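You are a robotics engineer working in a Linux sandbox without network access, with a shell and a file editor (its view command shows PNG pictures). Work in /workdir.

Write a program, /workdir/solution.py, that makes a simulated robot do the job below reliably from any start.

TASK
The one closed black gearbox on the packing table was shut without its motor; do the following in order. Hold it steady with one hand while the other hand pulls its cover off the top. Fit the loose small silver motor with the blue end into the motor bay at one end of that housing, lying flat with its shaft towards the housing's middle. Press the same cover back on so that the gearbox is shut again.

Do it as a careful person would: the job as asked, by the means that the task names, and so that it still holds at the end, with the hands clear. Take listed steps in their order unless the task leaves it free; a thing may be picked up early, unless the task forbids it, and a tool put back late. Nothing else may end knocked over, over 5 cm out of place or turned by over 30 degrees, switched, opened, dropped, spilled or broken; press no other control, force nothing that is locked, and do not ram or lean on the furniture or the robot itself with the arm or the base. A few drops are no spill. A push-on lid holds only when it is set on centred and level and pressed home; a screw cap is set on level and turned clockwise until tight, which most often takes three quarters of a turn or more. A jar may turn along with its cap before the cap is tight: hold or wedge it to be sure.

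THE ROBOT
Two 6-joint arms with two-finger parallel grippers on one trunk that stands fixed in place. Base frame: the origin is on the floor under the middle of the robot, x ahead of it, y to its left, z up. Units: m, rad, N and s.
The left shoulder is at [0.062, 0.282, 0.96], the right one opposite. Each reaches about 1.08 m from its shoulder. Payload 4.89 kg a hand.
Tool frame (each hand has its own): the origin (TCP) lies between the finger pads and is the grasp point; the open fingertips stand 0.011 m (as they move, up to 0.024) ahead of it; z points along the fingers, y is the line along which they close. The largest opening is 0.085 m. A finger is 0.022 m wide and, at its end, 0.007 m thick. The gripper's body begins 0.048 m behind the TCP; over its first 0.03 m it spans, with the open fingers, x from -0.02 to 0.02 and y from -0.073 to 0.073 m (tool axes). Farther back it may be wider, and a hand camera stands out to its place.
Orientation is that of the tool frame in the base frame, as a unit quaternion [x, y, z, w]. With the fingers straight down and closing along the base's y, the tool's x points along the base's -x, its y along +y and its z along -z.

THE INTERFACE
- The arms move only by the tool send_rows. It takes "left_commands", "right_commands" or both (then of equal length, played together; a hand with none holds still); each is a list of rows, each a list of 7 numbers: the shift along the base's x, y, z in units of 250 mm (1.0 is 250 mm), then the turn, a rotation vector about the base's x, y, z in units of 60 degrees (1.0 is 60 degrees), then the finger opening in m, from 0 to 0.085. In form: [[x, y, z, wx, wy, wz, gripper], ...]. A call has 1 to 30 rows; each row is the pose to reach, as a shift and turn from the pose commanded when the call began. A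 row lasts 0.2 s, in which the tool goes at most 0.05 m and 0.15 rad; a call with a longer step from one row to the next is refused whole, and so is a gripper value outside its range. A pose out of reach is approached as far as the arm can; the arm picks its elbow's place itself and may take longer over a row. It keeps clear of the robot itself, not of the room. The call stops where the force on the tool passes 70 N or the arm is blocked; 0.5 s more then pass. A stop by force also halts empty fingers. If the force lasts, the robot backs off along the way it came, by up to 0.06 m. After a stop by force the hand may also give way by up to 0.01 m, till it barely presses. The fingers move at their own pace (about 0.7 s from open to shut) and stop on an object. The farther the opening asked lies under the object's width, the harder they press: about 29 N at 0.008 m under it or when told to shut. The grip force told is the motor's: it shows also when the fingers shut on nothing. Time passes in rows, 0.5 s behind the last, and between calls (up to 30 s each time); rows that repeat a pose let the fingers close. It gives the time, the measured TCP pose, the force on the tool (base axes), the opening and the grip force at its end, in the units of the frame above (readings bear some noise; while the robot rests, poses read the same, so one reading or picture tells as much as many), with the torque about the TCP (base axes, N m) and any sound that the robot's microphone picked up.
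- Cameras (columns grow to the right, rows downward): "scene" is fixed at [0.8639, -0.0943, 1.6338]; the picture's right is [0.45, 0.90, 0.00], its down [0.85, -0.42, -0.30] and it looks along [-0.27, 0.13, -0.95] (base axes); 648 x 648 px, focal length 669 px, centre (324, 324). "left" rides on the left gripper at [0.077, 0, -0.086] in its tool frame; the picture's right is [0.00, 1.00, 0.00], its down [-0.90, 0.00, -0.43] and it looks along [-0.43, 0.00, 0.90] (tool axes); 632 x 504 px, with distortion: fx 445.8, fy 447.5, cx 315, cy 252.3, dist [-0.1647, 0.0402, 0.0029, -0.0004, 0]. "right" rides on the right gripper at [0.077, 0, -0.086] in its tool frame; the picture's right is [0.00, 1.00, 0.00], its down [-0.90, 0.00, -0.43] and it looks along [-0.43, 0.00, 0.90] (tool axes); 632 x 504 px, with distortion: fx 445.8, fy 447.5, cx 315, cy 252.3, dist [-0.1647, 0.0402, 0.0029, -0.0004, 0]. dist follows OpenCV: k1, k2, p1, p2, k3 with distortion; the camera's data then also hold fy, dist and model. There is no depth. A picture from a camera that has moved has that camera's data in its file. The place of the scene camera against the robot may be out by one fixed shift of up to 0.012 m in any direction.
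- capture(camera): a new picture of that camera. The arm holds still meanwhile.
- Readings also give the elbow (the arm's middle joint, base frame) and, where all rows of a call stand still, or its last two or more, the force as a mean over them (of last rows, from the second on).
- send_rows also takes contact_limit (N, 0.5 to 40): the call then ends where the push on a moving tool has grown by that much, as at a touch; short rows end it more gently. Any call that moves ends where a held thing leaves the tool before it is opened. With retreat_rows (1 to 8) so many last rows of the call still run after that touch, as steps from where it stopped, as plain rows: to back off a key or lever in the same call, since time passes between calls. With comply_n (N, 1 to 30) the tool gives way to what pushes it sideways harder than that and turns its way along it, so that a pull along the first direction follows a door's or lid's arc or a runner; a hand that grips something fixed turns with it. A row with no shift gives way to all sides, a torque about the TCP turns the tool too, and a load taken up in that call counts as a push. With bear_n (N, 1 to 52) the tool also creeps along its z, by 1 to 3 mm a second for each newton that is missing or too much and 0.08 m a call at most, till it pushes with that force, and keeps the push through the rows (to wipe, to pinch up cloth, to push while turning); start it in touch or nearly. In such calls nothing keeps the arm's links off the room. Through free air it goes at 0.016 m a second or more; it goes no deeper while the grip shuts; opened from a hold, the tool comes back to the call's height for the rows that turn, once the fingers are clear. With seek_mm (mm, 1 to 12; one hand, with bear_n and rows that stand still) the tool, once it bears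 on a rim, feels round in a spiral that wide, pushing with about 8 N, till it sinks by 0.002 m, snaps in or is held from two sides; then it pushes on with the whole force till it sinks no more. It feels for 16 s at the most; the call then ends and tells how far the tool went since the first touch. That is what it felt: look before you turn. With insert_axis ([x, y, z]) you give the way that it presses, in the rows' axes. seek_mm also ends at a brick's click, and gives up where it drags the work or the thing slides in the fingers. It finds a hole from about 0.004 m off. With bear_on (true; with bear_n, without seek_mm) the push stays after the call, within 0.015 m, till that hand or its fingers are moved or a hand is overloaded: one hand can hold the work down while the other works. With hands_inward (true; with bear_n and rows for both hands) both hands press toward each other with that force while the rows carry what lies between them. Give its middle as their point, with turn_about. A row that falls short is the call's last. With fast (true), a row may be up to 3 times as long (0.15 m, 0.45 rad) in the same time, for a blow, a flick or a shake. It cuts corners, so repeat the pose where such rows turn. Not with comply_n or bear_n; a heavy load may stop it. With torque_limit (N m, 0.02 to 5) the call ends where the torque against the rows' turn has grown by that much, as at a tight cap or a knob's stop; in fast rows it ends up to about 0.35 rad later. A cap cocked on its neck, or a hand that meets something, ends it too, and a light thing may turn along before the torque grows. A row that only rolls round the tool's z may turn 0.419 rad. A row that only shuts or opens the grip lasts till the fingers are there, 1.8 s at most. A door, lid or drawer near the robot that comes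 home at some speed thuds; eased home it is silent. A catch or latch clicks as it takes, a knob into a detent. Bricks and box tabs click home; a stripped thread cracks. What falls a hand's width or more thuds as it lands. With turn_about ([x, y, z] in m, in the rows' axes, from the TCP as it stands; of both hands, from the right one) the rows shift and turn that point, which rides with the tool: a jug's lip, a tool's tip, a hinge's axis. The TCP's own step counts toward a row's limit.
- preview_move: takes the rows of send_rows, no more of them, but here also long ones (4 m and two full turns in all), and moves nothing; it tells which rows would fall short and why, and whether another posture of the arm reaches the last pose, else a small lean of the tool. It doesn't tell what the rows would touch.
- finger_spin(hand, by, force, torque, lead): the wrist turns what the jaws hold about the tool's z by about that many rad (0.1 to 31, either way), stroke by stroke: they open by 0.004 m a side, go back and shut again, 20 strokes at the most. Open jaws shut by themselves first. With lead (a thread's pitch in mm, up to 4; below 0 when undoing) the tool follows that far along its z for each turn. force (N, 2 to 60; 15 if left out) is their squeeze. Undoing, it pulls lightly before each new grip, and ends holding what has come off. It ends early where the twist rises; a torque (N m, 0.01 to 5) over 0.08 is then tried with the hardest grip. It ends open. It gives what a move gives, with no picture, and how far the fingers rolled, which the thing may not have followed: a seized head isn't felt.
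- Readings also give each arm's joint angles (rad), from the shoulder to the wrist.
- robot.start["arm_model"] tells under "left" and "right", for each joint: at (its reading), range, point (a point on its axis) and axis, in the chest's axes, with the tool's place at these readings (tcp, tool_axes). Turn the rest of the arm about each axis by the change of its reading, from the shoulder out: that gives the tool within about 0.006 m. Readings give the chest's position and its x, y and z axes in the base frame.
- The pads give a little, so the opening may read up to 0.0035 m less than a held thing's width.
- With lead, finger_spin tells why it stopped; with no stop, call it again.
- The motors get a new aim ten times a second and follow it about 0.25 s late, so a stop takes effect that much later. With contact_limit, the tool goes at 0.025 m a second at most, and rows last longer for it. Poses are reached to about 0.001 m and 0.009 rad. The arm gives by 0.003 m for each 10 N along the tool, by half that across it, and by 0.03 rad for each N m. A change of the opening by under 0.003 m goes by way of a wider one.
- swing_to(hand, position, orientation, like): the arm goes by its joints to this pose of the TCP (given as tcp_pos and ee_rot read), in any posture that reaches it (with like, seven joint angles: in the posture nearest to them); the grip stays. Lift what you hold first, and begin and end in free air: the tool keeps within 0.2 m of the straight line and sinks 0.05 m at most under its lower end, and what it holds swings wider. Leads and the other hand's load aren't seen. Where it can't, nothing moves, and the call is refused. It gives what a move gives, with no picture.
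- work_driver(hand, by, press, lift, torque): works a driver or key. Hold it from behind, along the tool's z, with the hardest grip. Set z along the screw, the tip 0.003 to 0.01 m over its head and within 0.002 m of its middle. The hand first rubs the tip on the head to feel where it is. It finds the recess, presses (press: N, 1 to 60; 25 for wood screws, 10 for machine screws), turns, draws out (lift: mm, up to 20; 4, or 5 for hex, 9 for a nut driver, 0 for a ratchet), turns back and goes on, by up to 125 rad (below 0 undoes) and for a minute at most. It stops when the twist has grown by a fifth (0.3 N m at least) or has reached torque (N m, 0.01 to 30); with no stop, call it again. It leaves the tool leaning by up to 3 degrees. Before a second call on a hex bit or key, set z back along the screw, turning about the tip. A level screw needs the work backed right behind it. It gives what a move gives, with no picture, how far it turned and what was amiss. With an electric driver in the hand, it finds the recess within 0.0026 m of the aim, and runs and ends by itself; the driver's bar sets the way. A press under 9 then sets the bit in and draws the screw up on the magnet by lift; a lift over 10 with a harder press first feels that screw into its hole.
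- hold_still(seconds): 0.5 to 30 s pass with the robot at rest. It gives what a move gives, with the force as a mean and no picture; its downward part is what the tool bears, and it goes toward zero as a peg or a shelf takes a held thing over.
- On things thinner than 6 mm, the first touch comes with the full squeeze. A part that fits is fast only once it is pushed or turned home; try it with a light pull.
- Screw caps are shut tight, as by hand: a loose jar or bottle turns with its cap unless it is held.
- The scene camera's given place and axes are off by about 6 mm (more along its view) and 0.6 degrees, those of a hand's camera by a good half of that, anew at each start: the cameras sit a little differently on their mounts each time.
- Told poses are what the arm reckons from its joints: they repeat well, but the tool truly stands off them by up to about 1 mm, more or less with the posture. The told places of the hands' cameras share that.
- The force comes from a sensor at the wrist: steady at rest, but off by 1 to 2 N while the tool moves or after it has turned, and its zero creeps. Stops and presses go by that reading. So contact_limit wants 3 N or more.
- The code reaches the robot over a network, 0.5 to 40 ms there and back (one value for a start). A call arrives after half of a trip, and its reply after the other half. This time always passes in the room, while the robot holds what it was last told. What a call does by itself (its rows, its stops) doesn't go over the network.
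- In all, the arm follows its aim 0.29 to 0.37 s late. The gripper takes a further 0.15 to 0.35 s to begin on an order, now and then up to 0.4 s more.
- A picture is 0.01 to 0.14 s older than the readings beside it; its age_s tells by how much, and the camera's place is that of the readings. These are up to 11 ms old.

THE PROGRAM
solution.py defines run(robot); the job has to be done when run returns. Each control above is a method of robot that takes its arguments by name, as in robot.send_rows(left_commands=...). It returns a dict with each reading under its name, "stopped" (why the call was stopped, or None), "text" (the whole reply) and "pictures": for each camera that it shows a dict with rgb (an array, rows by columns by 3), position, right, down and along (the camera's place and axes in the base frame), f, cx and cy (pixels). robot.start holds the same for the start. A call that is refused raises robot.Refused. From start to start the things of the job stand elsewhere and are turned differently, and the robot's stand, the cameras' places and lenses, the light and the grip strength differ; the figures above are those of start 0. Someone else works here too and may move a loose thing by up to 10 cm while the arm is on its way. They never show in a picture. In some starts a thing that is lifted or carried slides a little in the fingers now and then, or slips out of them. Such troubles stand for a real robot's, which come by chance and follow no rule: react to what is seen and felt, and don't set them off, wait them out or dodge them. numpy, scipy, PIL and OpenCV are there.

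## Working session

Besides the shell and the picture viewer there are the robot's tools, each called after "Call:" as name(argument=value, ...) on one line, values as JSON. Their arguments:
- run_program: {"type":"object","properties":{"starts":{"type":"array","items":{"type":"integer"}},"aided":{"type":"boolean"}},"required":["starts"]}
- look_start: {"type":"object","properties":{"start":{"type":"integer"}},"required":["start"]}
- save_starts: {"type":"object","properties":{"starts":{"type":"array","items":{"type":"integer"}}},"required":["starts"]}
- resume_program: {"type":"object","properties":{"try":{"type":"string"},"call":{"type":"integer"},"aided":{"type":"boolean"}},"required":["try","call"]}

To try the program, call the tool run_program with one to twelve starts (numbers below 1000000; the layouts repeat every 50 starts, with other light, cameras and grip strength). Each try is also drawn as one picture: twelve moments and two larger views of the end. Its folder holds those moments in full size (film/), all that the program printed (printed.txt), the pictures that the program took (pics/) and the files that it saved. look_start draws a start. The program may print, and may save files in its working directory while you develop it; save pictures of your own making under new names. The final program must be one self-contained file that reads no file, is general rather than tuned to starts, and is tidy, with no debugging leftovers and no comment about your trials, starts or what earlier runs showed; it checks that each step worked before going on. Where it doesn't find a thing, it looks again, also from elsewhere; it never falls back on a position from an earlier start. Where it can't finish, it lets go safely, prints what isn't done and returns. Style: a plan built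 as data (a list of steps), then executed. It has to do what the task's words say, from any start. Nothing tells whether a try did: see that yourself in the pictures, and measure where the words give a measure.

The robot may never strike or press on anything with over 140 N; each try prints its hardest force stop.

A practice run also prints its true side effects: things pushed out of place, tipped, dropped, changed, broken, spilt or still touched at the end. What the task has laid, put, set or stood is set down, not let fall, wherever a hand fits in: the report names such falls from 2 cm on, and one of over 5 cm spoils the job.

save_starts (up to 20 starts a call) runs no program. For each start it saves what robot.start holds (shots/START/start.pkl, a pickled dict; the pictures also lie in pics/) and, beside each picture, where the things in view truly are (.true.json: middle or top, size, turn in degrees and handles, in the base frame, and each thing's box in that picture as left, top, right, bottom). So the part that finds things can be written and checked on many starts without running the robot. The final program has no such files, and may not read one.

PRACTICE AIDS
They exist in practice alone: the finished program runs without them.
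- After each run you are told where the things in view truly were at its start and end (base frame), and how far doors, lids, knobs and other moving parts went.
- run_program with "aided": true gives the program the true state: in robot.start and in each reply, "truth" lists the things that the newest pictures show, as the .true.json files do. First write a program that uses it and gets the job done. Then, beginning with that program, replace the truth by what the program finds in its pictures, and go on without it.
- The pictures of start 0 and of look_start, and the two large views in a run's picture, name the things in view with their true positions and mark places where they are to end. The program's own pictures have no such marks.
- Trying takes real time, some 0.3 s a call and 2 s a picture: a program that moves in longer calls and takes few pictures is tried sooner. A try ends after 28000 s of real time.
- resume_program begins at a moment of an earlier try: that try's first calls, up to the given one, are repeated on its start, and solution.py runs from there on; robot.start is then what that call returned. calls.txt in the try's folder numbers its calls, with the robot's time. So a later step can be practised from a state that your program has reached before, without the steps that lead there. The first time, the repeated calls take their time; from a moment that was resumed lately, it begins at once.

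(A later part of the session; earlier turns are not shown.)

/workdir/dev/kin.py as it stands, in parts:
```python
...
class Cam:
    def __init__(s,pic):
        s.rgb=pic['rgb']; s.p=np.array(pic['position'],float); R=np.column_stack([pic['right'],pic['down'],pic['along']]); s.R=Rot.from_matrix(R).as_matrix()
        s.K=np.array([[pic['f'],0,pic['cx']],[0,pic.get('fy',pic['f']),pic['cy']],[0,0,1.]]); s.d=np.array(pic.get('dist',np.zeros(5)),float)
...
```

View /workdir/pics/a.png

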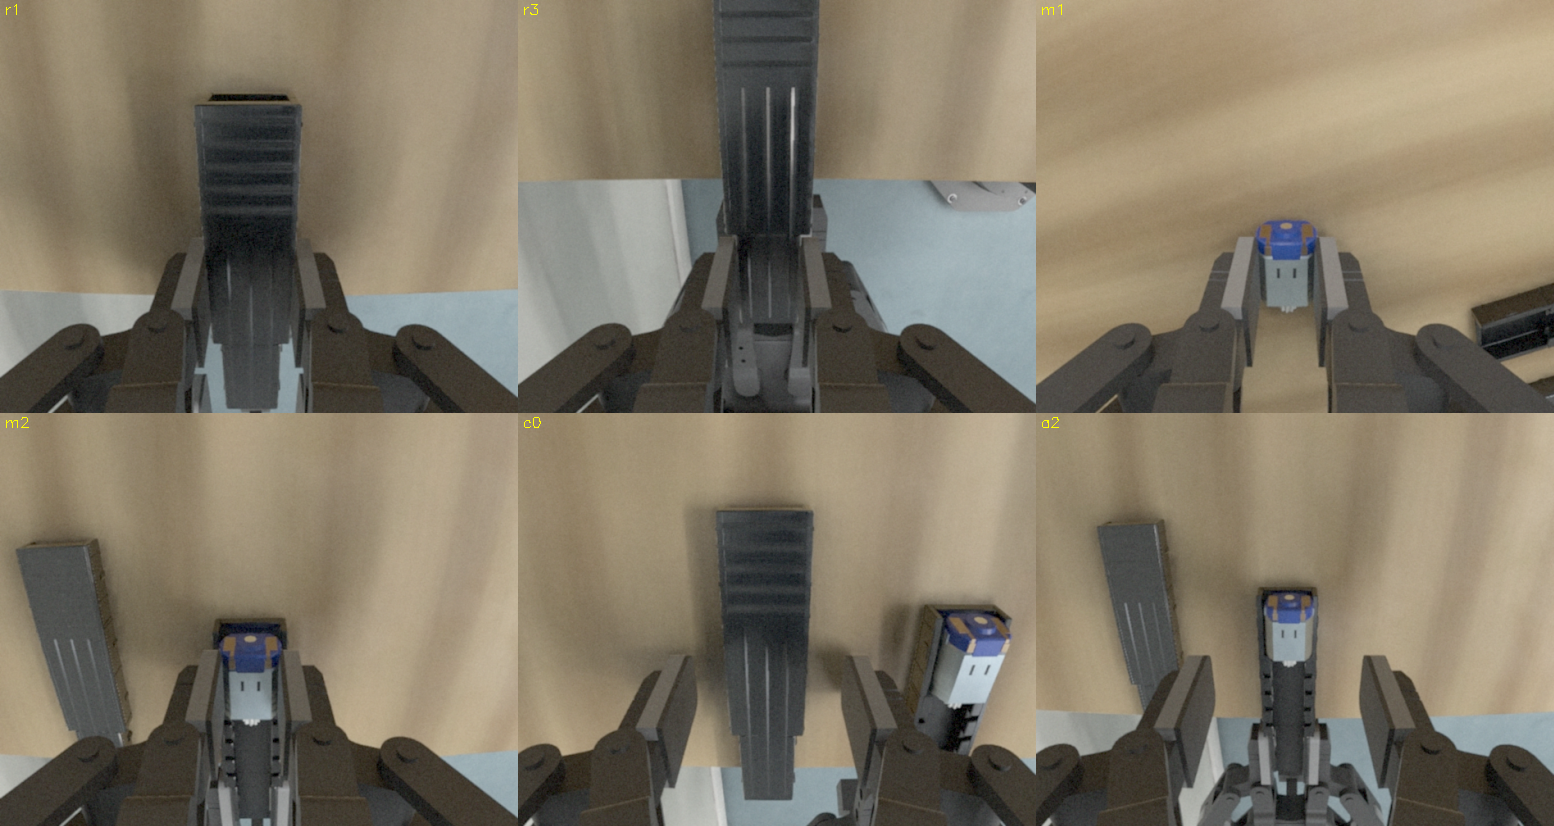

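```bash
mkdir -p /workdir/src && cd /workdir && cat > src/p1_head.py <<'EOF'
"""Open the closed gearbox, fit the loose motor, and press the cover back on.

The two halves of the gearbox are flush and only a centimetre high, so fingers
coming from above cannot hold one half without the other. The right hand
therefore lets the narrow end stand out over the table's side edge, where the
left hand holds the housing like a vise. The right hand does the work and at
last puts the gearbox back where it stood.
"""
from collections import namedtuple

import cv2
import numpy as np
from scipy.ndimage import gaussian_filter1d, map_coordinates
from scipy.spatial.transform import Rotation

MM = 0.001
UP = np.array([0.0, 0.0, 1.0])


class Trouble(Exception):
    """A step did not go as planned."""


class Dropped(Trouble):
    """The held part left the fingers."""


# ---------------------------------------------------------------- geometry

def unit(vector):
    return vector / np.linalg.norm(vector)


def heading(angle):
    return np.array([np.cos(angle), np.sin(angle), 0.0])


def wrap(angle):
    return (angle + np.pi) % (2 * np.pi) - np.pi


def turn(rotation_vector):
    return Rotation.from_rotvec(rotation_vector).as_matrix()


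def turn_between(start, end):
    return Rotation.from_matrix(end @ start.T).as_rotvec()


def frame(z, y):
    return np.column_stack([np.cross(y, z), y, z])


def aim(yaw, tilt=0.0):
    """Tool axes: fingers down, leaning by tilt towards yaw, where the camera looks."""
    ahead = heading(yaw)
    return frame(ahead * np.sin(tilt) - UP * np.cos(tilt), np.cross(UP, ahead))


class Place(namedtuple("Place", "point yaw")):
    """Where a part lies: the middle of its underside, and the way that it points."""

    def at(self, along=0.0, across=0.0, up=0.0):
        return self.carry(np.array([along, across, up]))

    def carry(self, points):
        return self.point + points @ turn(UP * self.yaw).T

    def local(self, points):
        return (points - self.point) @ turn(UP * self.yaw)

    def shifted(self, along=0.0, across=0.0, up=0.0):
        return Place(self.at(along, across, up), self.yaw)

    def distance(self, other):
        return np.linalg.norm((self.point - other.point)[:2])


# ---------------------------------------------------------------- the parts

def block(xs, ys, zs):
    return np.array([(x, y, z) for x in xs for y in ys for z in zs], float) * MM


def barrel(xs, radius, middle, flat):
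    """A lying cylinder, cut flat at the given distance above and below its axis."""
    angles = np.linspace(0, 2 * np.pi, 36, endpoint=False)
    return np.array([(x, radius * np.cos(a), middle + np.clip(radius * np.sin(a), -flat, flat))
                     for x in xs for a in angles]) * MM


def shell(height):
    """The gearbox's outline: a wide part with the motor bay, then a narrow part."""
    return [block((-57, 19), (-13, 13), (0, height)), block((19, 57), (-10, 10), (0, height))]


Part = namedtuple("Part", "name pieces height blue_end")
GEARBOX = Part("gearbox", shell(21), 21 * MM, None)
HOUSING = Part("housing", shell(11), 11 * MM, None)
COVER = Part("cover", shell(10), 10 * MM, None)
MOTOR = Part("motor", [barrel((-14, 10), 9.5, 7.5, 7.5), barrel((10, 16), 2.7, 7.5, 2.7)],
             15 * MM, barrel((-14, -8.5), 9.5, 7.5, 7.5))
EOF
cat > src/p2_vision.py <<'EOF'


# ---------------------------------------------------------------- vision

def tip_reach(opening):
    """How far the fingertips stand ahead of the tool's origin."""
    return np.interp(opening, [0.0, 0.03, 0.045, 0.06, 0.075, 0.085],
                     [0.0237, 0.0237, 0.0223, 0.0195, 0.015, 0.011])


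def finger_pads(opening):
    gap, tip = opening / 2 / MM, tip_reach(opening) / MM
    return [block((-11, 11), (side * gap, side * (gap + 7)), (tip - 37, tip)) for side in (-1, 1)]


def finger_shapes(opening):
    """Generous outlines of both fingers with their links, in the tool frame."""
    gap, tip = opening / 2 / MM, tip_reach(opening) / MM
    shapes = []
    for side in (-1, 1):
        shapes.append(block((-12, 12), (side * (gap - 1), side * (gap + 16)), (tip - 40, tip + 1)))
        shapes.append(block((-20, 20), (side * (gap + 3), side * (gap + 50)), (-60, tip - 30)))
    return shapes


class View:
    """A picture, its camera, and how much each pixel looks like bare table or like blue."""

    def __init__(self, picture, hand=None):
        self.position = np.array(picture["position"], float)
        axes = np.column_stack([picture["right"], picture["down"], picture["along"]])
        self.axes = Rotation.from_matrix(axes).as_matrix()
        self.focal = np.array([picture["f"], picture.get("fy", picture["f"])])
        self.centre = np.array([picture["cx"], picture["cy"]])
        self.distortion = picture.get("dist", (0, 0, 0, 0, 0))
        self.rgb = np.asarray(picture["rgb"])
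        smooth = cv2.GaussianBlur(self.rgb.astype(np.float32), (0, 0), 0.7) + 4
        red, green, blue = cv2.split(smooth)
        warmth = np.log(red / blue)
        lit = red > 0.5 * np.percentile(red, 90)
        wood = lit & (warmth > np.percentile(warmth[lit], 92) - 0.15)
        tone = red - 0.62 * np.exp(np.median(warmth[wood])) * blue
        self.wood = np.clip(tone / np.median(tone[wood]), -0.2, 1.5).astype(np.float32)
        self.blue = np.clip((np.log(blue / np.maximum(red, green)) - 0.2) / 0.3, 0, 1)
        self.seen = np.ones(red.shape, np.float32)
        if hand is not None:
            self.position += hand.axes @ hand.camera_shift
            for shape in finger_shapes(hand.opening):
                self.hide(hand.point + shape @ hand.axes.T)

    def project(self, points):
        local = (points - self.position) @ self.axes
        x, y = np.moveaxis(local[..., :2] / np.maximum(local[..., 2:], 1e-3), -1, 0)
        k1, k2, p1, p2, k3 = self.distortion
        r = np.minimum(x * x + y * y, 2.0)
        radial = 1 + r * (k1 + r * (k2 + r * k3))
        bent = np.stack([x * radial + 2 * p1 * x * y + p2 * (r + 2 * x * x),
                         y * radial + 2 * p2 * x * y + p1 * (r + 2 * y * y)], -1)
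        return bent * self.focal + self.centre

    def hull(self, points):
        return cv2.convexHull(self.project(points).astype(np.float32))

    def hide(self, points):
        cv2.fillConvexPoly(self.seen, np.round(self.hull(points)).astype(np.int32), 0)

    @staticmethod
    def read(image, pixels):
        return map_coordinates(image, [pixels[..., 1], pixels[..., 0]], order=1)

    def flatten(self, points):
        """Wood, blue and visibility at a grid of points in the room."""
        pixels = self.project(points).astype(np.float32)
        return [cv2.remap(image, pixels, None, cv2.INTER_LINEAR)
                for image in (self.wood, self.blue, self.seen)]

    def outline(self, pieces):
        """Points on the silhouette of convex pieces, with outward normals in the picture."""
        hulls = [self.hull(piece) for piece in pieces]
        points, normals = [], []
        for piece in pieces:
            pixels = self.project(piece).astype(np.float32)
            ring = cv2.convexHull(pixels, returnPoints=False)[:, 0]
            lengths = np.linalg.norm(pixels[np.roll(ring, -1)] - pixels[ring], axis=1)
            ends = np.cumsum(lengths)
            for mark in np.arange(0.5, ends[-1], 2.0):
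                edge = np.searchsorted(ends, mark)
                a, b = ring[edge], ring[(edge + 1) % len(ring)]
                point = piece[b] + (piece[a] - piece[b]) * (ends[edge] - mark) / lengths[edge]
                dx, dy = (pixels[b] - pixels[a]) / lengths[edge]
                points.append(point)
                normals.append((dy, -dx))
        points, normals = np.array(points), np.array(normals)
        probes = self.project(points) + 2.5 * normals
        keep = [all(cv2.pointPolygonTest(hull, tuple(probe), False) < 0 for hull in hulls)
                for probe in probes]
        return points[keep], normals[keep]

    def edges(self, pixels, normals, reach):
        """Along each normal, the offset and strength of the best step from part to table."""
        steps = np.arange(-reach - 2, reach + 2.01, 0.5)
        lines = pixels[:, None] + normals[:, None] * steps[:, None]
        slope = gaussian_filter1d(self.read(self.wood, lines), 1.6, order=1, mode="nearest")
        best = 4 + np.argmax((slope * np.exp(-0.5 * (steps / reach) ** 2))[:, 4:-4], axis=1)
        before, peak, after = (slope[np.arange(len(best)), best + k] for k in (-1, 0, 1))
        fine = np.clip((before - after) / np.minimum(2 * (before - 2 * peak + after), -1e-6), -1, 1)
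        visible = self.read(self.seen, lines).min(axis=1) > 0.99
        return steps[best] + 0.5 * fine, np.clip(peak / 0.05, 0, 1) ** 2, visible

    def fit(self, pieces, placed, start, spread, reaches, usable=None):
        """Move the pieces until their silhouette lies on the picture's edges.

        placed(points, values) puts model points into the room. Returns the values, the
        share of the visible silhouette that lies on an edge, and the share that is visible.
        """
        values, spread = np.array(start, float), np.array(spread, float)
        for reach in reaches:
            origin = placed(np.zeros(3), values)
            axes = placed(np.eye(3), values) - origin
            points, normals = self.outline([placed(piece, values) for piece in pieces])
            points = (points - origin) @ axes.T
            if usable is not None:
                points, normals = points[usable(points)], normals[usable(points)]
            pixels = self.project(placed(points, values))
            offsets, strength, visible = self.edges(pixels, normals, reach)
            moves = [self.project(placed(points, values + nudge)) - pixels
                     for nudge in np.diag(spread) * 1e-3]
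            slopes = np.column_stack([(move * normals).sum(1) * 1e3 for move in moves])
            change = np.zeros(len(values))
            for _ in range(4):
                misfit = offsets - slopes @ change
                weights = strength * visible / (1 + (misfit / (0.4 * reach)) ** 2)
                normal = slopes.T * weights
                change = np.linalg.solve(normal @ slopes + np.eye(len(values)), normal @ offsets)
            values += change * spread
        on_edge = (np.abs(misfit) < 1.5) & (strength > 0.3) & visible
        return values, on_edge.sum() / max(visible.sum(), 1), visible.mean()

    def fit_part(self, part, guess, usable=None):
        """Refine the place of a part that lies flat at the guess's height."""
        def placed(points, values):
            return Place(np.array([values[0], values[1], guess.point[2]]), values[2]).carry(points)

        scale = self.focal[0] / np.linalg.norm(guess.point - self.position)
        wide = max(3.0, 4 * MM * scale)
        (x, y, yaw), match, share = self.fit(
            part.pieces, placed, [*guess.point[:2], guess.yaw], [0.01, 0.01, 0.3],
            [wide, wide, max(2.5, wide / 2), 2.5, 2.5], usable)
        return Place(np.array([x, y, guess.point[2]]), yaw), match, share

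    def guesses(self, part, middle, radius, allowed):
        """The likeliest places of a part, by matching its shape in a top view of the table."""
        cell = 1.5 * MM if part is MOTOR else 2.5 * MM
        span = np.arange(-radius - 0.07, radius + 0.07, cell)
        grid = middle + np.stack([*np.meshgrid(span, span), np.zeros((len(span),) * 2)], -1)
        wood, blue, seen = self.flatten(grid + UP * part.height / 2)
        bare = (np.clip(wood / 0.7, 0, 1) - 0.5) * seen
        size = int((part.pieces[1][:, 0].max() + 0.018) / cell)
        best, best_yaw = np.full(bare.shape, -9.0), np.zeros(bare.shape)

        def stencil(pieces, yaw, margin=0.0):
            image = np.zeros((2 * size + 1,) * 2, np.uint8)
            for piece in pieces:
                corners = ((piece @ turn(UP * yaw).T)[:, :2] / cell + size) * 16
                cv2.fillConvexPoly(image, cv2.convexHull(corners.astype(np.int32)), 1, shift=4)
            return cv2.distanceTransform(1 - image, cv2.DIST_L2, 5) * cell <= margin

        def mean(image, mask):
            return cv2.filter2D(image, -1, (mask / mask.sum()).astype(np.float32))

        for yaw in np.radians(np.arange(0, 360, 7.5)):
            inside = stencil(part.pieces, yaw)
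            around = stencil(part.pieces, yaw, 0.014) & ~stencil(part.pieces, yaw, 0.004)
            score = mean(bare, around) - mean(bare, inside)
            if part.blue_end is not None:
                end = stencil([part.blue_end], yaw)
                score += mean(blue * seen, end) - mean(blue * seen, inside & ~end)
            best_yaw[score > best] = yaw
            best = np.maximum(best, score)
        best[~allowed(grid) | (np.linalg.norm(grid - middle, axis=-1) > radius)] = -9
        for _ in range(3):
            row, column = np.unravel_index(np.argmax(best), best.shape)
            if best[row, column] < 0.45:
                return
            yield Place(grid[row, column], best_yaw[row, column]), best[row, column]
            cv2.circle(best, (int(column), int(row)), int(0.03 / cell), -9, -1)

    def blueness(self, part, place):
        middle = part.blue_end.mean(axis=0)
        return self.read(self.blue, self.project(place.carry(0.8 * part.blue_end + 0.2 * middle))).mean()

    def find(self, part, middle, radius, allowed):
        """The part's place, or None if nothing in the picture fits it well."""
        found = []
        for guess, likeness in self.guesses(part, middle, radius, allowed):
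            for flip in (0.0,) if part.blue_end is not None else (0.0, np.pi):
                place, match, share = self.fit_part(part, Place(guess.point, guess.yaw + flip))
                coloured = part.blue_end is None or self.blueness(part, place) > 0.15
                if DEBUG: print('   cand', part.name, place.point.round(4), round(np.degrees(place.yaw)), 'like %.2f match %.2f share %.2f' % (likeness, match, share), part.blue_end is not None and round(self.blueness(part, place), 2))
                if match > 0.55 and share > 0.6 and coloured:
                    found.append((match + likeness, place))
        return max(found, key=lambda item: item[0])[1] if found else None
EOF
cat > dev/vt.py <<'EOF'
import pickle,json,time,sys,glob
import numpy as np
np.set_printoptions(precision=4,suppress=True,linewidth=200)
DEBUG=False
exec(open('/workdir/src/p1_head.py').read()+open('/workdir/src/p2_vision.py').read())
class H:
    def __init__(s,read,h,shift=np.zeros(3)):
        s.point=np.array(read[h+'_tcp_pos']); s.axes=Rotation.from_quat(read[h+'_ee_rot']).as_matrix(); s.opening=read[h+'_gripper_width']; s.camera_shift=shift
def load(f,h='right',shift=np.zeros(3)):
    d=pickle.load(open(f,'rb')); hand=H(d['read'],h,shift); v=View(d['pic'],hand); v.hand=hand; return v
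def tplace(t): return Place(np.array([t['centre'][0],t['centre'][1],0.76]),np.radians(t['yaw']))
def truth(s): T=pickle.load(open(f'/workdir/runs/015_start{s}/truth.pkl','rb')); return tplace(T['closed gearbox']),tplace(T['toy motor'])
S=[0,8,11,15,21,28,30,32,59,74,83,86]
def draw(v,pieces,sc=3,box=None,gam=0.6,im=None):
    im=(255*(v.rgb[:,:,::-1]/255.)**gam).astype(np.uint8) if im is None else im
    im=cv2.resize(im,None,fx=sc,fy=sc,interpolation=cv2.INTER_CUBIC)
    P,N=v.outline(pieces); px=v.project(P)
    for p in px: cv2.circle(im,tuple(int(round(x)) for x in (p+0.5)*sc-0.5),0,(0,255,0),-1)
    if box: c=(px.min(0)+px.max(0))/2*sc; return cv2.getRectSubPix(im,box,(float(int(c[0])),float(int(c[1]))))
    return im
anyw=lambda g:np.ones(g.shape[:-1],bool)
EOF
cat > dev/t1.py <<'EOF'
exec(open('/workdir/dev/vt.py').read())
T=[]
for s in (0,21,32,59):
    for n in ('sr','g1','m2'):
        v=load(f'runs/015_start{s}/{n}.pkl')
        w=np.clip(v.wood/1.3,0,1)*255
        im=np.dstack([np.maximum(w,v.blue*255),w*(0.6+0.4*v.seen)+40*(1-v.seen),w]).astype(np.uint8)
        T.append(cv2.resize(im,None,fx=.62,fy=.62,interpolation=cv2.INTER_AREA))
cv2.imwrite('pics/a.png',np.vstack([np.hstack(T[i::3]) for i in range(3)]))
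for s in S:
    G,M=truth(s); out=[]
    for n,part,t,r in (('sr',GEARBOX,G,.4),('sr',MOTOR,M,.4),('g1',GEARBOX,G,.12),('g2',GEARBOX,G,.12),('m1',MOTOR,M,.12),('m2',MOTOR,M,.12)):
        try: v=load(f'runs/015_start{s}/{n}.pkl')
        except FileNotFoundError: continue
        t0=time.time(); p=v.find(part,t.point+np.array([.011,.007,0]),r,anyw)
        if p is None: out.append(n+' none'); continue
        _,m,sh=v.fit_part(part,p); e=Place(t.point,np.pi/4).local(p.point)*1000
        out.append(f'{n} {e[0]:5.1f} {e[1]:5.1f} {np.degrees(wrap(p.yaw-t.yaw)):6.1f} q{m:.2f}')
    print(s,' | '.join(out))
print(time.time()-t0)
EOF
time python3 dev/t1.py
```

```text
0 sr   4.9   2.2    2.4 q0.79 | sr   7.5  -2.0   10.7 q0.71 | g1   5.1   0.3    0.2 q0.98 | g2   6.1   0.6    0.3 q0.87 | m1 none | m2 none
8 sr   2.1   6.2   -0.1 q0.99 | sr   5.3   7.4    0.5 q0.92 | g1   8.2   4.9    0.1 q0.77 | g2   0.9   4.9    0.1 q0.95 | m1   2.4   6.6    1.0 q0.77 | m2   2.4   6.5    0.5 q0.65
11 sr   2.8  -1.1    0.2 q1.00 | sr  15.5   0.7   -2.5 q0.80 | g1   1.2  -2.6    0.1 q0.87 | g2   4.1  -2.7   -0.0 q0.73 | m1 none | m2 none
15 sr  -5.1   2.4    1.6 q0.66 | sr none | g1  -3.1   1.4    0.4 q0.89 | g2  -3.4   1.8    0.3 q0.62 | m1 none | m2 none
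21 sr  -2.7  -0.2   -0.5 q0.88 | sr   0.5   2.3    1.7 q0.95 | g1   1.4   0.2    0.0 q0.90 | g2   3.0   0.5    0.0 q0.85 | m1   1.5   2.3    0.8 q0.76 | m2   1.4   2.0    0.8 q0.69
28 sr   3.6  -3.6   -1.3 q0.77 | sr   5.7  -2.7   -0.7 q0.97 | g1  10.7  -1.0   -0.1 q0.78 | g2  12.6  -0.6   -0.3 q0.59 | m1 none
30 sr  -5.5   1.0   -0.0 q0.94 | sr  -6.4  -0.8   -1.6 q0.92 | g1  -2.1   0.8   -0.0 q0.89 | g2   1.3   1.2   -0.0 q0.77 | m1  -3.2  -0.6   -2.2 q0.66 | m2 none
32 sr   3.1  -0.5    1.3 q0.87 | sr   5.3  -0.1    0.8 q0.89 | g1   3.0  -0.8    0.1 q0.93 | g2   6.8  -0.6    0.1 q0.85 | m1 none | m2 none
59 sr   3.8   1.1   -0.0 q0.78 | sr   4.4   2.2    2.5 q0.81 | g1   0.8   1.0   -0.3 q0.94 | g2   3.7   1.1   -0.3 q0.88 | m1  -1.7   1.7    0.9 q0.54 | m2 none
74 sr  -1.3   0.0   -0.2 q0.82 | sr  -0.5  -1.8   -1.0 q0.84 | g1  -3.0   2.1   -0.3 q0.73 | g2 none | m1  -2.4   1.2   -0.8 q0.79 | m2  -3.2   1.2   -0.5 q0.89
83 sr   2.3  -3.4   -0.6 q0.89 | sr   6.2  -1.6    1.4 q0.88 | g1   2.2  -2.7    0.0 q0.89 | g2   5.2  -2.9    0.1 q0.84 | m1   4.0  -1.0    0.5 q0.68 | m2   3.1  -1.5    0.3 q0.58
86 sr   2.3  -0.3    1.4 q0.68 | sr none | g1   3.1   0.6    0.1 q0.89 | g2   6.4   0.4    0.1 q0.66 | m1  17.2   2.7   -3.1 q0.56 | m2 none
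1.0633423328399658
real	1m18.287s
user	1m16.896s
sys	0m0.764s
```

View /workdir/pics/a.png

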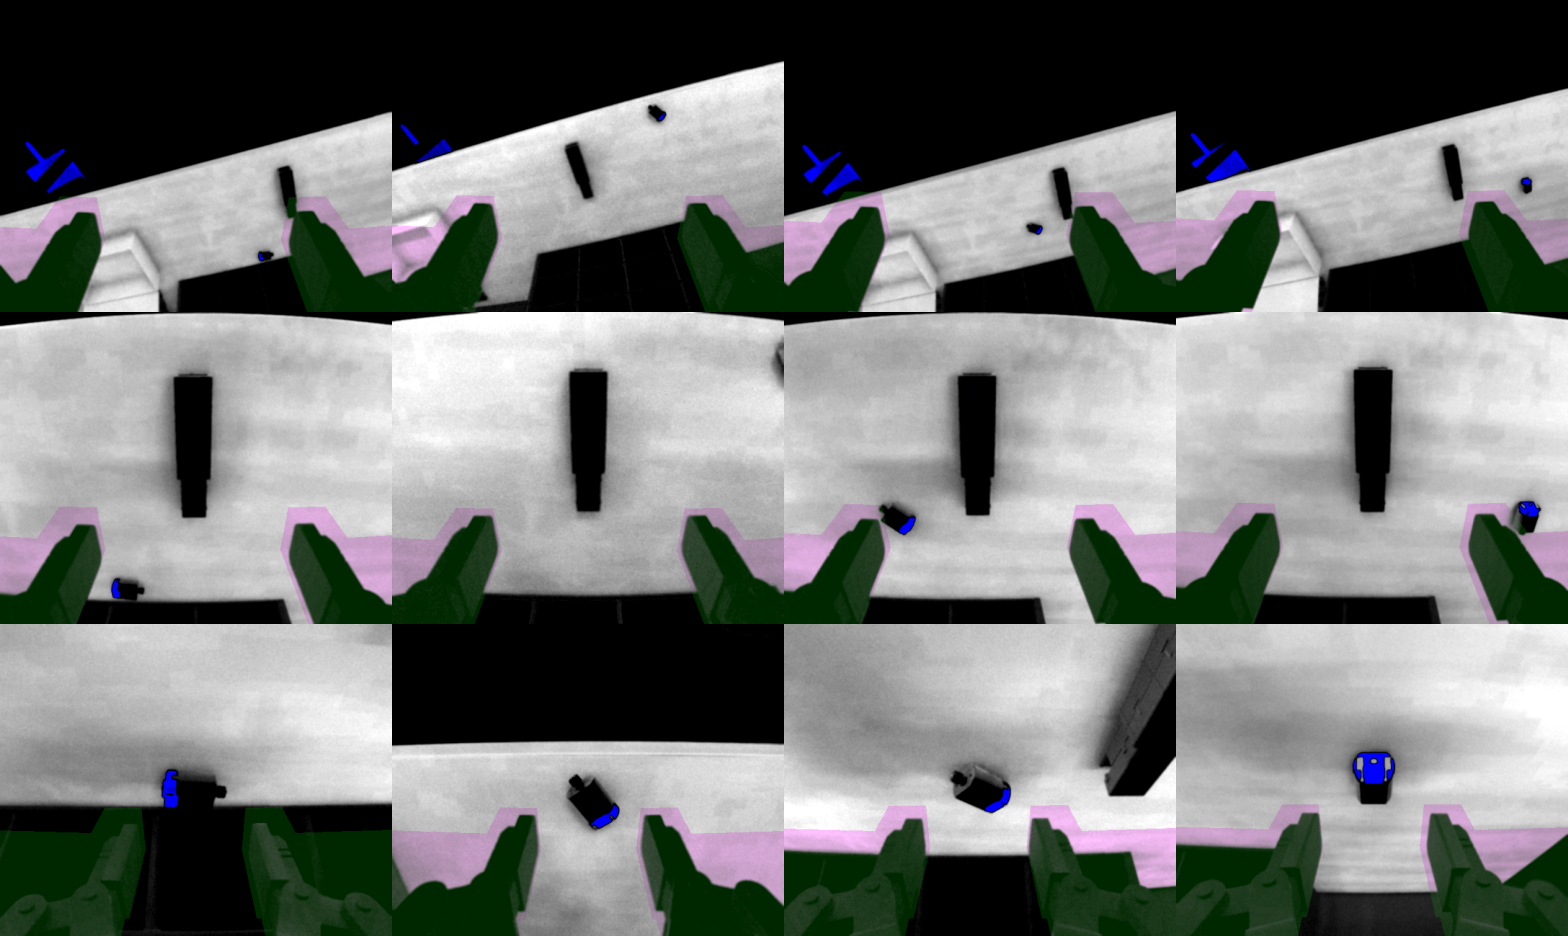

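```bash
cd /workdir && cat > dev/t2.py <<'EOF'
exec(open('/workdir/dev/vt.py').read())
def fit4(v,part,t):
    pl=lambda P,x:Place(x[:3],x[3]).carry(P)
    x,m,sh=v.fit(part.pieces,pl,[*t.point,t.yaw],[.01,.01,.01,.01],[25,20,12,8,4,2.5,2.5]); return Place(x[:3],x[3]),m
T=[];U=[]
for s in (0,21,32,59,74,83):
    G,M=truth(s)
    v=load(f'runs/015_start{s}/m2.pkl'); p,m=fit4(v,MOTOR,M); print(s,(p.point-M.point)*1000,m)
    T.append(draw(v,[p.carry(q) for q in MOTOR.pieces],4,(520,440)))
cv2.imwrite('pics/a.png',np.vstack([np.hstack(T[:3]),np.hstack(T[3:])]))
for s in (0,21,32,74):
    G,M=truth(s)
    v=load(f'runs/015_start{s}/g2.pkl'); p,m=fit4(v,GEARBOX,G); print(s,(p.point-G.point)*1000,m)
    U.append(draw(v,[p.carry(q) for q in GEARBOX.pieces],3,(380,1040)))
cv2.imwrite('pics/b.png',np.hstack(U))
EOF
python3 dev/t2.py
```

```text
0 [-6.3571 -7.0544 10.4725] 0.5741935483870968
21 [ 1.6145  5.2007 -4.7554] 0.6614173228346457
32 [-1.9716 -1.6054  5.1319] 0.7050359712230215
59 [ 11.5916  16.3872 -11.312 ] 0.5094339622641509
74 [-3.1142 -1.5144  0.2104] 0.916030534351145
83 [ 1.338  -1.3656  4.8588] 0.7761194029850746
0 [1.2198 2.1287 3.1862] 0.9232736572890026
21 [-0.2966  0.4527 -0.3337] 0.8737113402061856
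32 [2.8841 2.1006 0.2874] 0.9352331606217616
74 [ 0.0886  3.2268 -6.4976] 0.7432432432432432
```

View /workdir/pics/a.png

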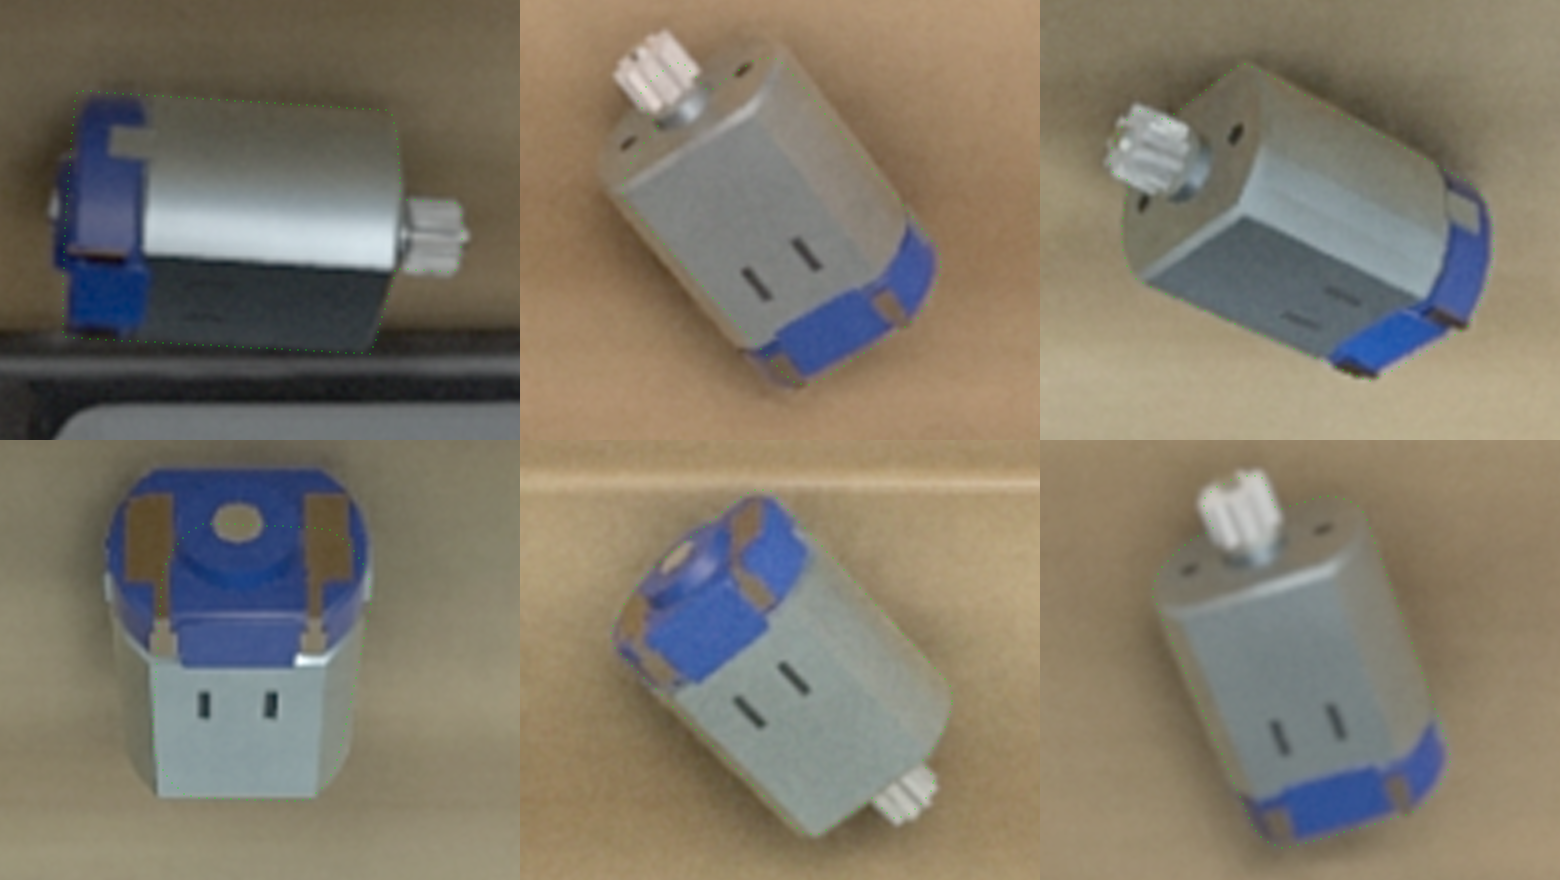

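View /workdir/pics/b.png

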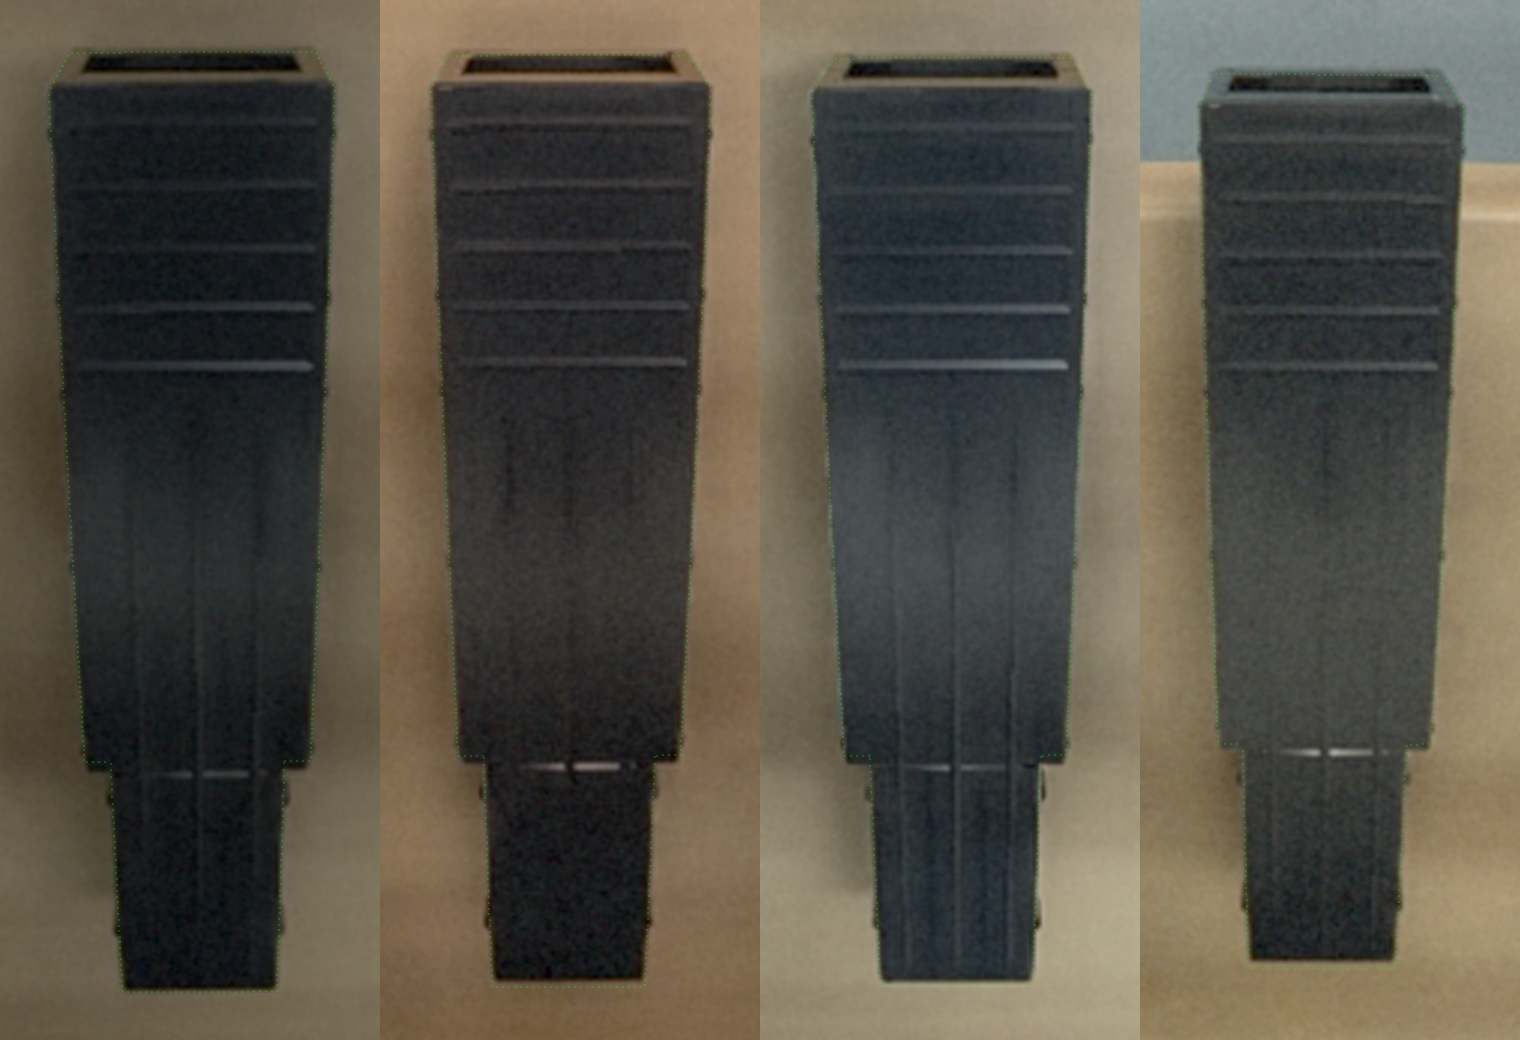

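```bash
cd /workdir && cat > dev/t3.py <<'EOF'
exec(open('/workdir/dev/vt.py').read())
T=[];U=[]
for s in (0,21,32,59,83,86):
    G,M=truth(s)
    v=load(f'runs/015_start{s}/m2.pkl'); c=v.project(M.at(up=.0075))
    sm=cv2.GaussianBlur(v.rgb.astype(np.float32),(0,0),1.0)+4; w=np.log(sm[...,0]/sm[...,2]); w0=np.median(w[v.wood>.8]); print(s,w0,np.percentile(w[v.wood>.6]-w0,[1,10,90,99]))
    im=cv2.applyColorMap((np.clip(1+(w-w0)/.5,0,1.25)*204).astype(np.uint8),cv2.COLORMAP_TURBO)
    T.append(cv2.resize(cv2.getRectSubPix(im,(130,130),tuple(c)),None,fx=2,fy=2))
for s,n in ((21,'g1'),(59,'g1'),(30,'g1')):
    v=load(f'runs/015_start{s}/{n}.pkl'); h=v.hand
    im=draw(v,[h.point+q@h.axes.T for q in finger_pads(h.opening)],4,gam=.5); U.append(im[1290:1950,260:780])
cv2.imwrite('pics/a.png',np.vstack([np.hstack(T),np.hstack(U)]))
EOF
python3 dev/t3.py
```

```text
0 0.5344045 [-0.0787 -0.0516  0.0892  0.2058]
21 0.7161676 [-0.1009 -0.0465  0.0716  0.1384]
32 0.44704598 [-0.1101 -0.0485  0.0789  0.1409]
59 0.412912 [-0.114  -0.0455  0.0729  0.1112]
83 0.5519951 [-0.0918 -0.0404  0.0711  0.1244]
86 0.585012 [-0.109  -0.0463  0.073   0.125 ]
```

View /workdir/pics/a.png

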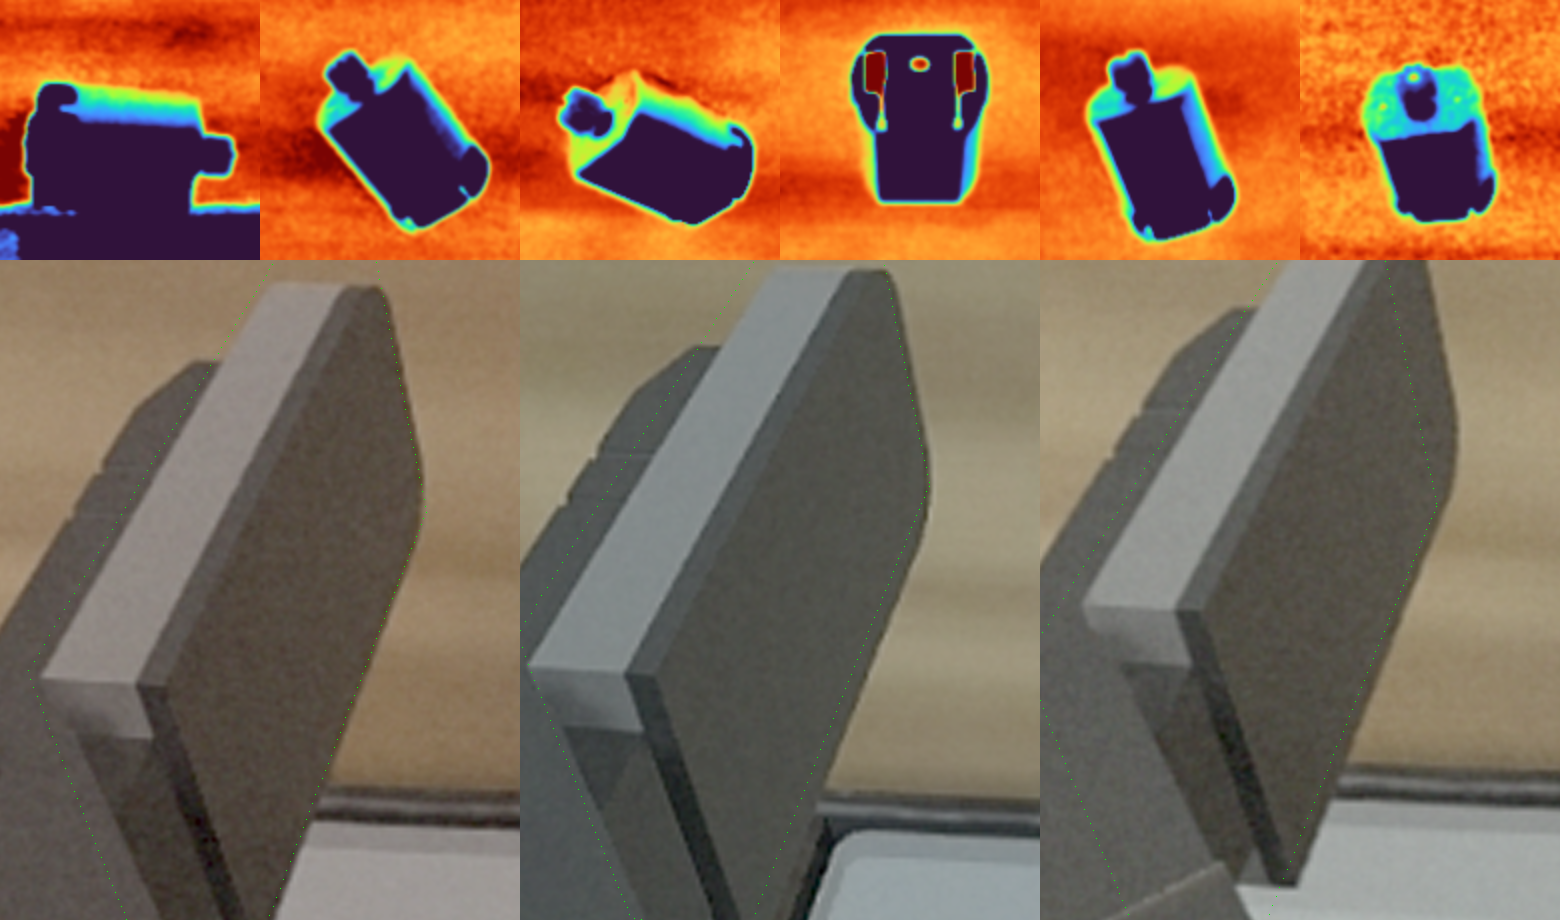

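```bash
cd /workdir && python3 - <<'EOF'
s=open('src/p1_head.py').read()
s=s.replace("block((-57, 19), (-13, 13), (0, height)), block((19, 57)","block((-57, 20), (-13, 13), (0, height)), block((20, 57)")
open('src/p1_head.py','w').write(s)
s=open('src/p2_vision.py').read()
s=s.replace('''        self.blue = np.clip((np.log''','''        self.tint = np.clip(1 + (warmth - np.median(warmth[wood])) / 0.35, 0, 1.2)
        self.blue = np.clip((np.log''')
a=s.index("    def flatten("); b=s.index("    def outline(")
s=s[:a]+'''    def flatten(self, image, points):
        """The image's values at a grid of points in the room."""
        return cv2.remap(image, self.project(points).astype(np.float32), None, cv2.INTER_LINEAR)

    def cue(self, part):
        """Silver stands out from the table by its tint alone, black also by its darkness."""
        return self.tint if part is MOTOR else self.wood

'''+s[b:]
s=s.replace("def edges(self, pixels, normals, reach):","def edges(self, image, pixels, normals, reach):").replace("self.read(self.wood, lines)","self.read(image, lines)")
s=s.replace("def fit(self, pieces,","def fit(self, image, pieces,").replace("self.edges(pixels,","self.edges(image, pixels,")
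s=s.replace("wide = max(3.0, 4 * MM * scale)","wide = max(2.5, 2 * MM * scale)").replace("            part.pieces, placed, [*guess","            self.cue(part), part.pieces, placed, [*guess")
a=s.index("    def guesses(")
s=s[:a]+'''    def matches(self, part, middle, radius, cell, allowed):
        """Places near middle where the part's shape fits a top view of the table, best first."""
        size = int((part.pieces[1][:, 0].max() + 0.02 + 2 * part.height) / cell)
        span = np.arange(-size - int(radius / cell), size + int(radius / cell) + 1) * cell
        grid = middle + np.stack([*np.meshgrid(span, span), np.zeros((len(span),) * 2)], -1)
        seen = self.flatten(self.seen, grid)
        bare = (np.clip(2 * self.flatten(self.cue(part), grid) - 0.5, 0, 1) - 0.5) * seen
        blue = self.flatten(self.blue, grid) * seen
        eye = self.position - middle

        def stencil(pieces, yaw):
            image = np.zeros((2 * size + 1,) * 2, np.uint8)
            for piece in pieces:
                rays = piece @ turn(UP * yaw).T - eye
                corners = ((eye - rays * eye[2] / rays[:, 2:])[:, :2] / cell + size) * 16
                cv2.fillConvexPoly(image, cv2.convexHull(corners.astype(np.int32)), 1, shift=4)
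            return image

        def mean(image, mask):
            return cv2.filter2D(image, -1, (mask / max(mask.sum(), 1)).astype(np.float32))

        best, best_yaw = np.full(bare.shape, -9.0), np.zeros(bare.shape)
        for yaw in np.radians(np.arange(0, 360, 7.5)):
            inside = stencil(part.pieces, yaw)
            gap = cv2.distanceTransform(1 - inside, cv2.DIST_L2, 5) * cell
            score = mean(bare, (gap > cell) & (gap < 0.004 + 2 * cell)) - mean(bare, inside)
            if part is MOTOR:
                end = stencil([BLUE_END], yaw)
                if heading(yaw) @ eye > 0:
                    end &= 1 - stencil([CAN], yaw)
                score += 0.5 * (mean(blue, end) - mean(blue, inside - end))
            best_yaw[score > best] = yaw
            best = np.maximum(best, score)
        best[~allowed(grid) | (np.linalg.norm(grid - middle, axis=-1) > radius)] = -9
        while best.max() > 0.4:
            row, column = np.unravel_index(np.argmax(best), best.shape)
            yield Place(grid[row, column], best_yaw[row, column]), best[row, column]
            cv2.circle(best, (int(column), int(row)), int(0.03 / cell), -9, -1)

    def shows_blue(self, place):
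        middle = BLUE_END.mean(axis=0)
        pixels = self.project(place.carry(0.85 * BLUE_END + 0.15 * middle))
        return self.read(self.blue, pixels).mean() > 0.1

    def find(self, part, middle, radius, allowed):
        """The part's place, or None if nothing in the picture fits it well."""
        found = []
        for rough, _ in islice(self.matches(part, middle, radius, 2.5 * MM, allowed), 3):
            for guess, likeness in self.matches(part, rough.point, 0.012, 1.0 * MM, allowed):
                place, match, share = self.fit_part(part, guess)
                if DEBUG: print('   cand', part.name, place.point.round(4), round(np.degrees(place.yaw)), 'like %.2f %.2f match %.2f share %.2f' % (_, likeness, match, share), self.shows_blue(place))
                if match > 0.5 and share > 0.6 and (part is not MOTOR or self.shows_blue(place)):
                    found.append((match + likeness, place))
        return max(found, key=lambda item: item[0])[1] if found else None

    def camera_error(self, hand):
        """How far the camera sits off its nominal mount, from where the finger pads appear."""
        gap, tip = hand.opening / 2, tip_reach(hand.opening)

        def placed(points, shift):
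            return hand.point + (points - shift) @ hand.axes.T

        def usable(points):
            x, y, z = points.T
            inner = np.abs(y) < gap + 0.2 * MM
            at_tip = z > tip - 0.2 * MM
            return np.where(at_tip, np.where(inner, np.abs(x) < 7 * MM, np.abs(y) < gap + 5 * MM),
                            inner & (np.abs(z - tip + 14 * MM) < 10 * MM))

        shift, match, _ = self.fit(self.wood, finger_pads(hand.opening), placed, np.zeros(3),
                                   [0.01] * 3, [40, 25, 12, 6, 3, 3], usable)
        return shift, match
'''
open('src/p2_vision.py','w').write(s)
s=open('src/p1_head.py').read()
s=s.replace("from collections import namedtuple\n","from collections import namedtuple\nfrom itertools import islice\n")
a=s.index('Part = namedtuple')
s=s[:a]+'''Part = namedtuple("Part", "name pieces height")
GEARBOX = Part("gearbox", shell(21), 21 * MM)
HOUSING = Part("housing", shell(11), 11 * MM)
COVER = Part("cover", shell(10), 10 * MM)
MOTOR = Part("motor", [barrel((-14, 10), 9.5, 7.5, 7.5), barrel((10, 16), 2.7, 7.5, 2.7)], 15 * MM)
BLUE_END = barrel((-14, -8.5), 9.5, 7.5, 7.5)
CAN = barrel((-8.5, 10), 9.5, 7.5, 7.5)
'''
open('src/p1_head.py','w').write(s)
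EOF
cat > dev/t4.py <<'EOF'
exec(open('/workdir/dev/vt.py').read())
E=[]
for s in S:
    G,M=truth(s); d=pickle.load(open(f'runs/015_start{s}/g1.pkl','rb')); h=H(d['read'],'right')
    sh,m=View(d['pic']).camera_error(h)
    out=[f'{sh*1000} {m:.2f} w{h.opening}']
    for n in ('g1','g2'):
        v=load(f'runs/015_start{s}/{n}.pkl',shift=sh)
        pl=lambda P,x:Place(x[:3],x[3]).carry(P)
        x,m,_=v.fit(v.wood,GEARBOX.pieces,pl,[*G.point,G.yaw],[.01,.01,.01,.1],[12,8,4,2.5,2.5],lambda P:P[:,2]>.02)
        e=(x[:3]-G.point)@h.axes*1000; out.append(f'{n} {e.round(1)} {m:.2f}'); E.append(e)
    print(s,*out)
E=np.array(E); print(E[::2].mean(0),E[::2].std(0),E[1::2].mean(0),E[1::2].std(0))
EOF
python3 dev/t4.py
```

```text
0 [ 1.5377 -1.2535  4.0173] 0.85 w0.0851 g1 [ 0.1 -1.  -0.4] 0.96 g2 [-0.  -0.6  0.3] 0.98
8 [ 1.2742 -4.3406  2.4558] 0.57 w0.0851 g1 [ 3.1  0.5 -0.1] 0.97 g2 [2.3 0.5 1.3] 0.99
11 [-1.2719  3.4053  2.7761] 0.86 w0.0851 g1 [-0.9  0.9 -1.7] 0.96 g2 [-0.9  0.7 -0.9] 0.96
15 [-3.0852 -1.5451 -3.9503] 0.86 w0.0851 g1 [ 0.5 -0.1  0.4] 0.96 g2 [0.2 0.3 0.6] 0.97
21 [-0.4284 -0.4002 -0.0421] 0.86 w0.0852 g1 [ 2.3 -0.2 -1.3] 0.96 g2 [ 1.4  0.1 -0.4] 0.94
28 [3.0041 0.3577 2.7232] 0.47 w0.0853 g1 [ 2.3 -0.6 -0.3] 1.00 g2 [ 1.7 -0.3  0.6] 1.00
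30 [-1.5259 -1.5081 -3.5672] 0.86 w0.0853 g1 [ 1.7 -0.7 -1. ] 0.96 g2 [ 0.7 -0.3 -0.2] 0.96
32 [2.4385 0.7047 0.8327] 0.87 w0.0852 g1 [ 0.7 -0.1 -0.7] 0.96 g2 [ 0.2  0.2 -0.1] 0.96
59 [-0.4876 -1.4116  2.1881] 0.86 w0.0851 g1 [ 0.4 -0.5 -1.3] 0.98 g2 [-0.2 -0.3 -0.4] 0.96
74 [ 1.741  -2.982  -6.0822] 0.85 w0.0853 g1 [ 0.7 -0.9 -0.2] 0.88 g2 [ 1.1 -0.8  0.1] 0.90
83 [ 1.3969  2.9712 -1.7748] 0.86 w0.0851 g1 [-0.8  0.3  0.7] 0.98 g2 [-0.7  0.1  0.8] 0.99
86 [ 2.8214 -0.1624 -4.1463] 0.86 w0.0853 g1 [ 0.6  0.4 -1.3] 0.96 g2 [-0.1  0.4  0. ] 0.97
[ 0.8829 -0.1537 -0.595 ] [1.1722 0.5644 0.7219] [0.475  0.0026 0.1424] [0.9435 0.4289 0.5931]
```

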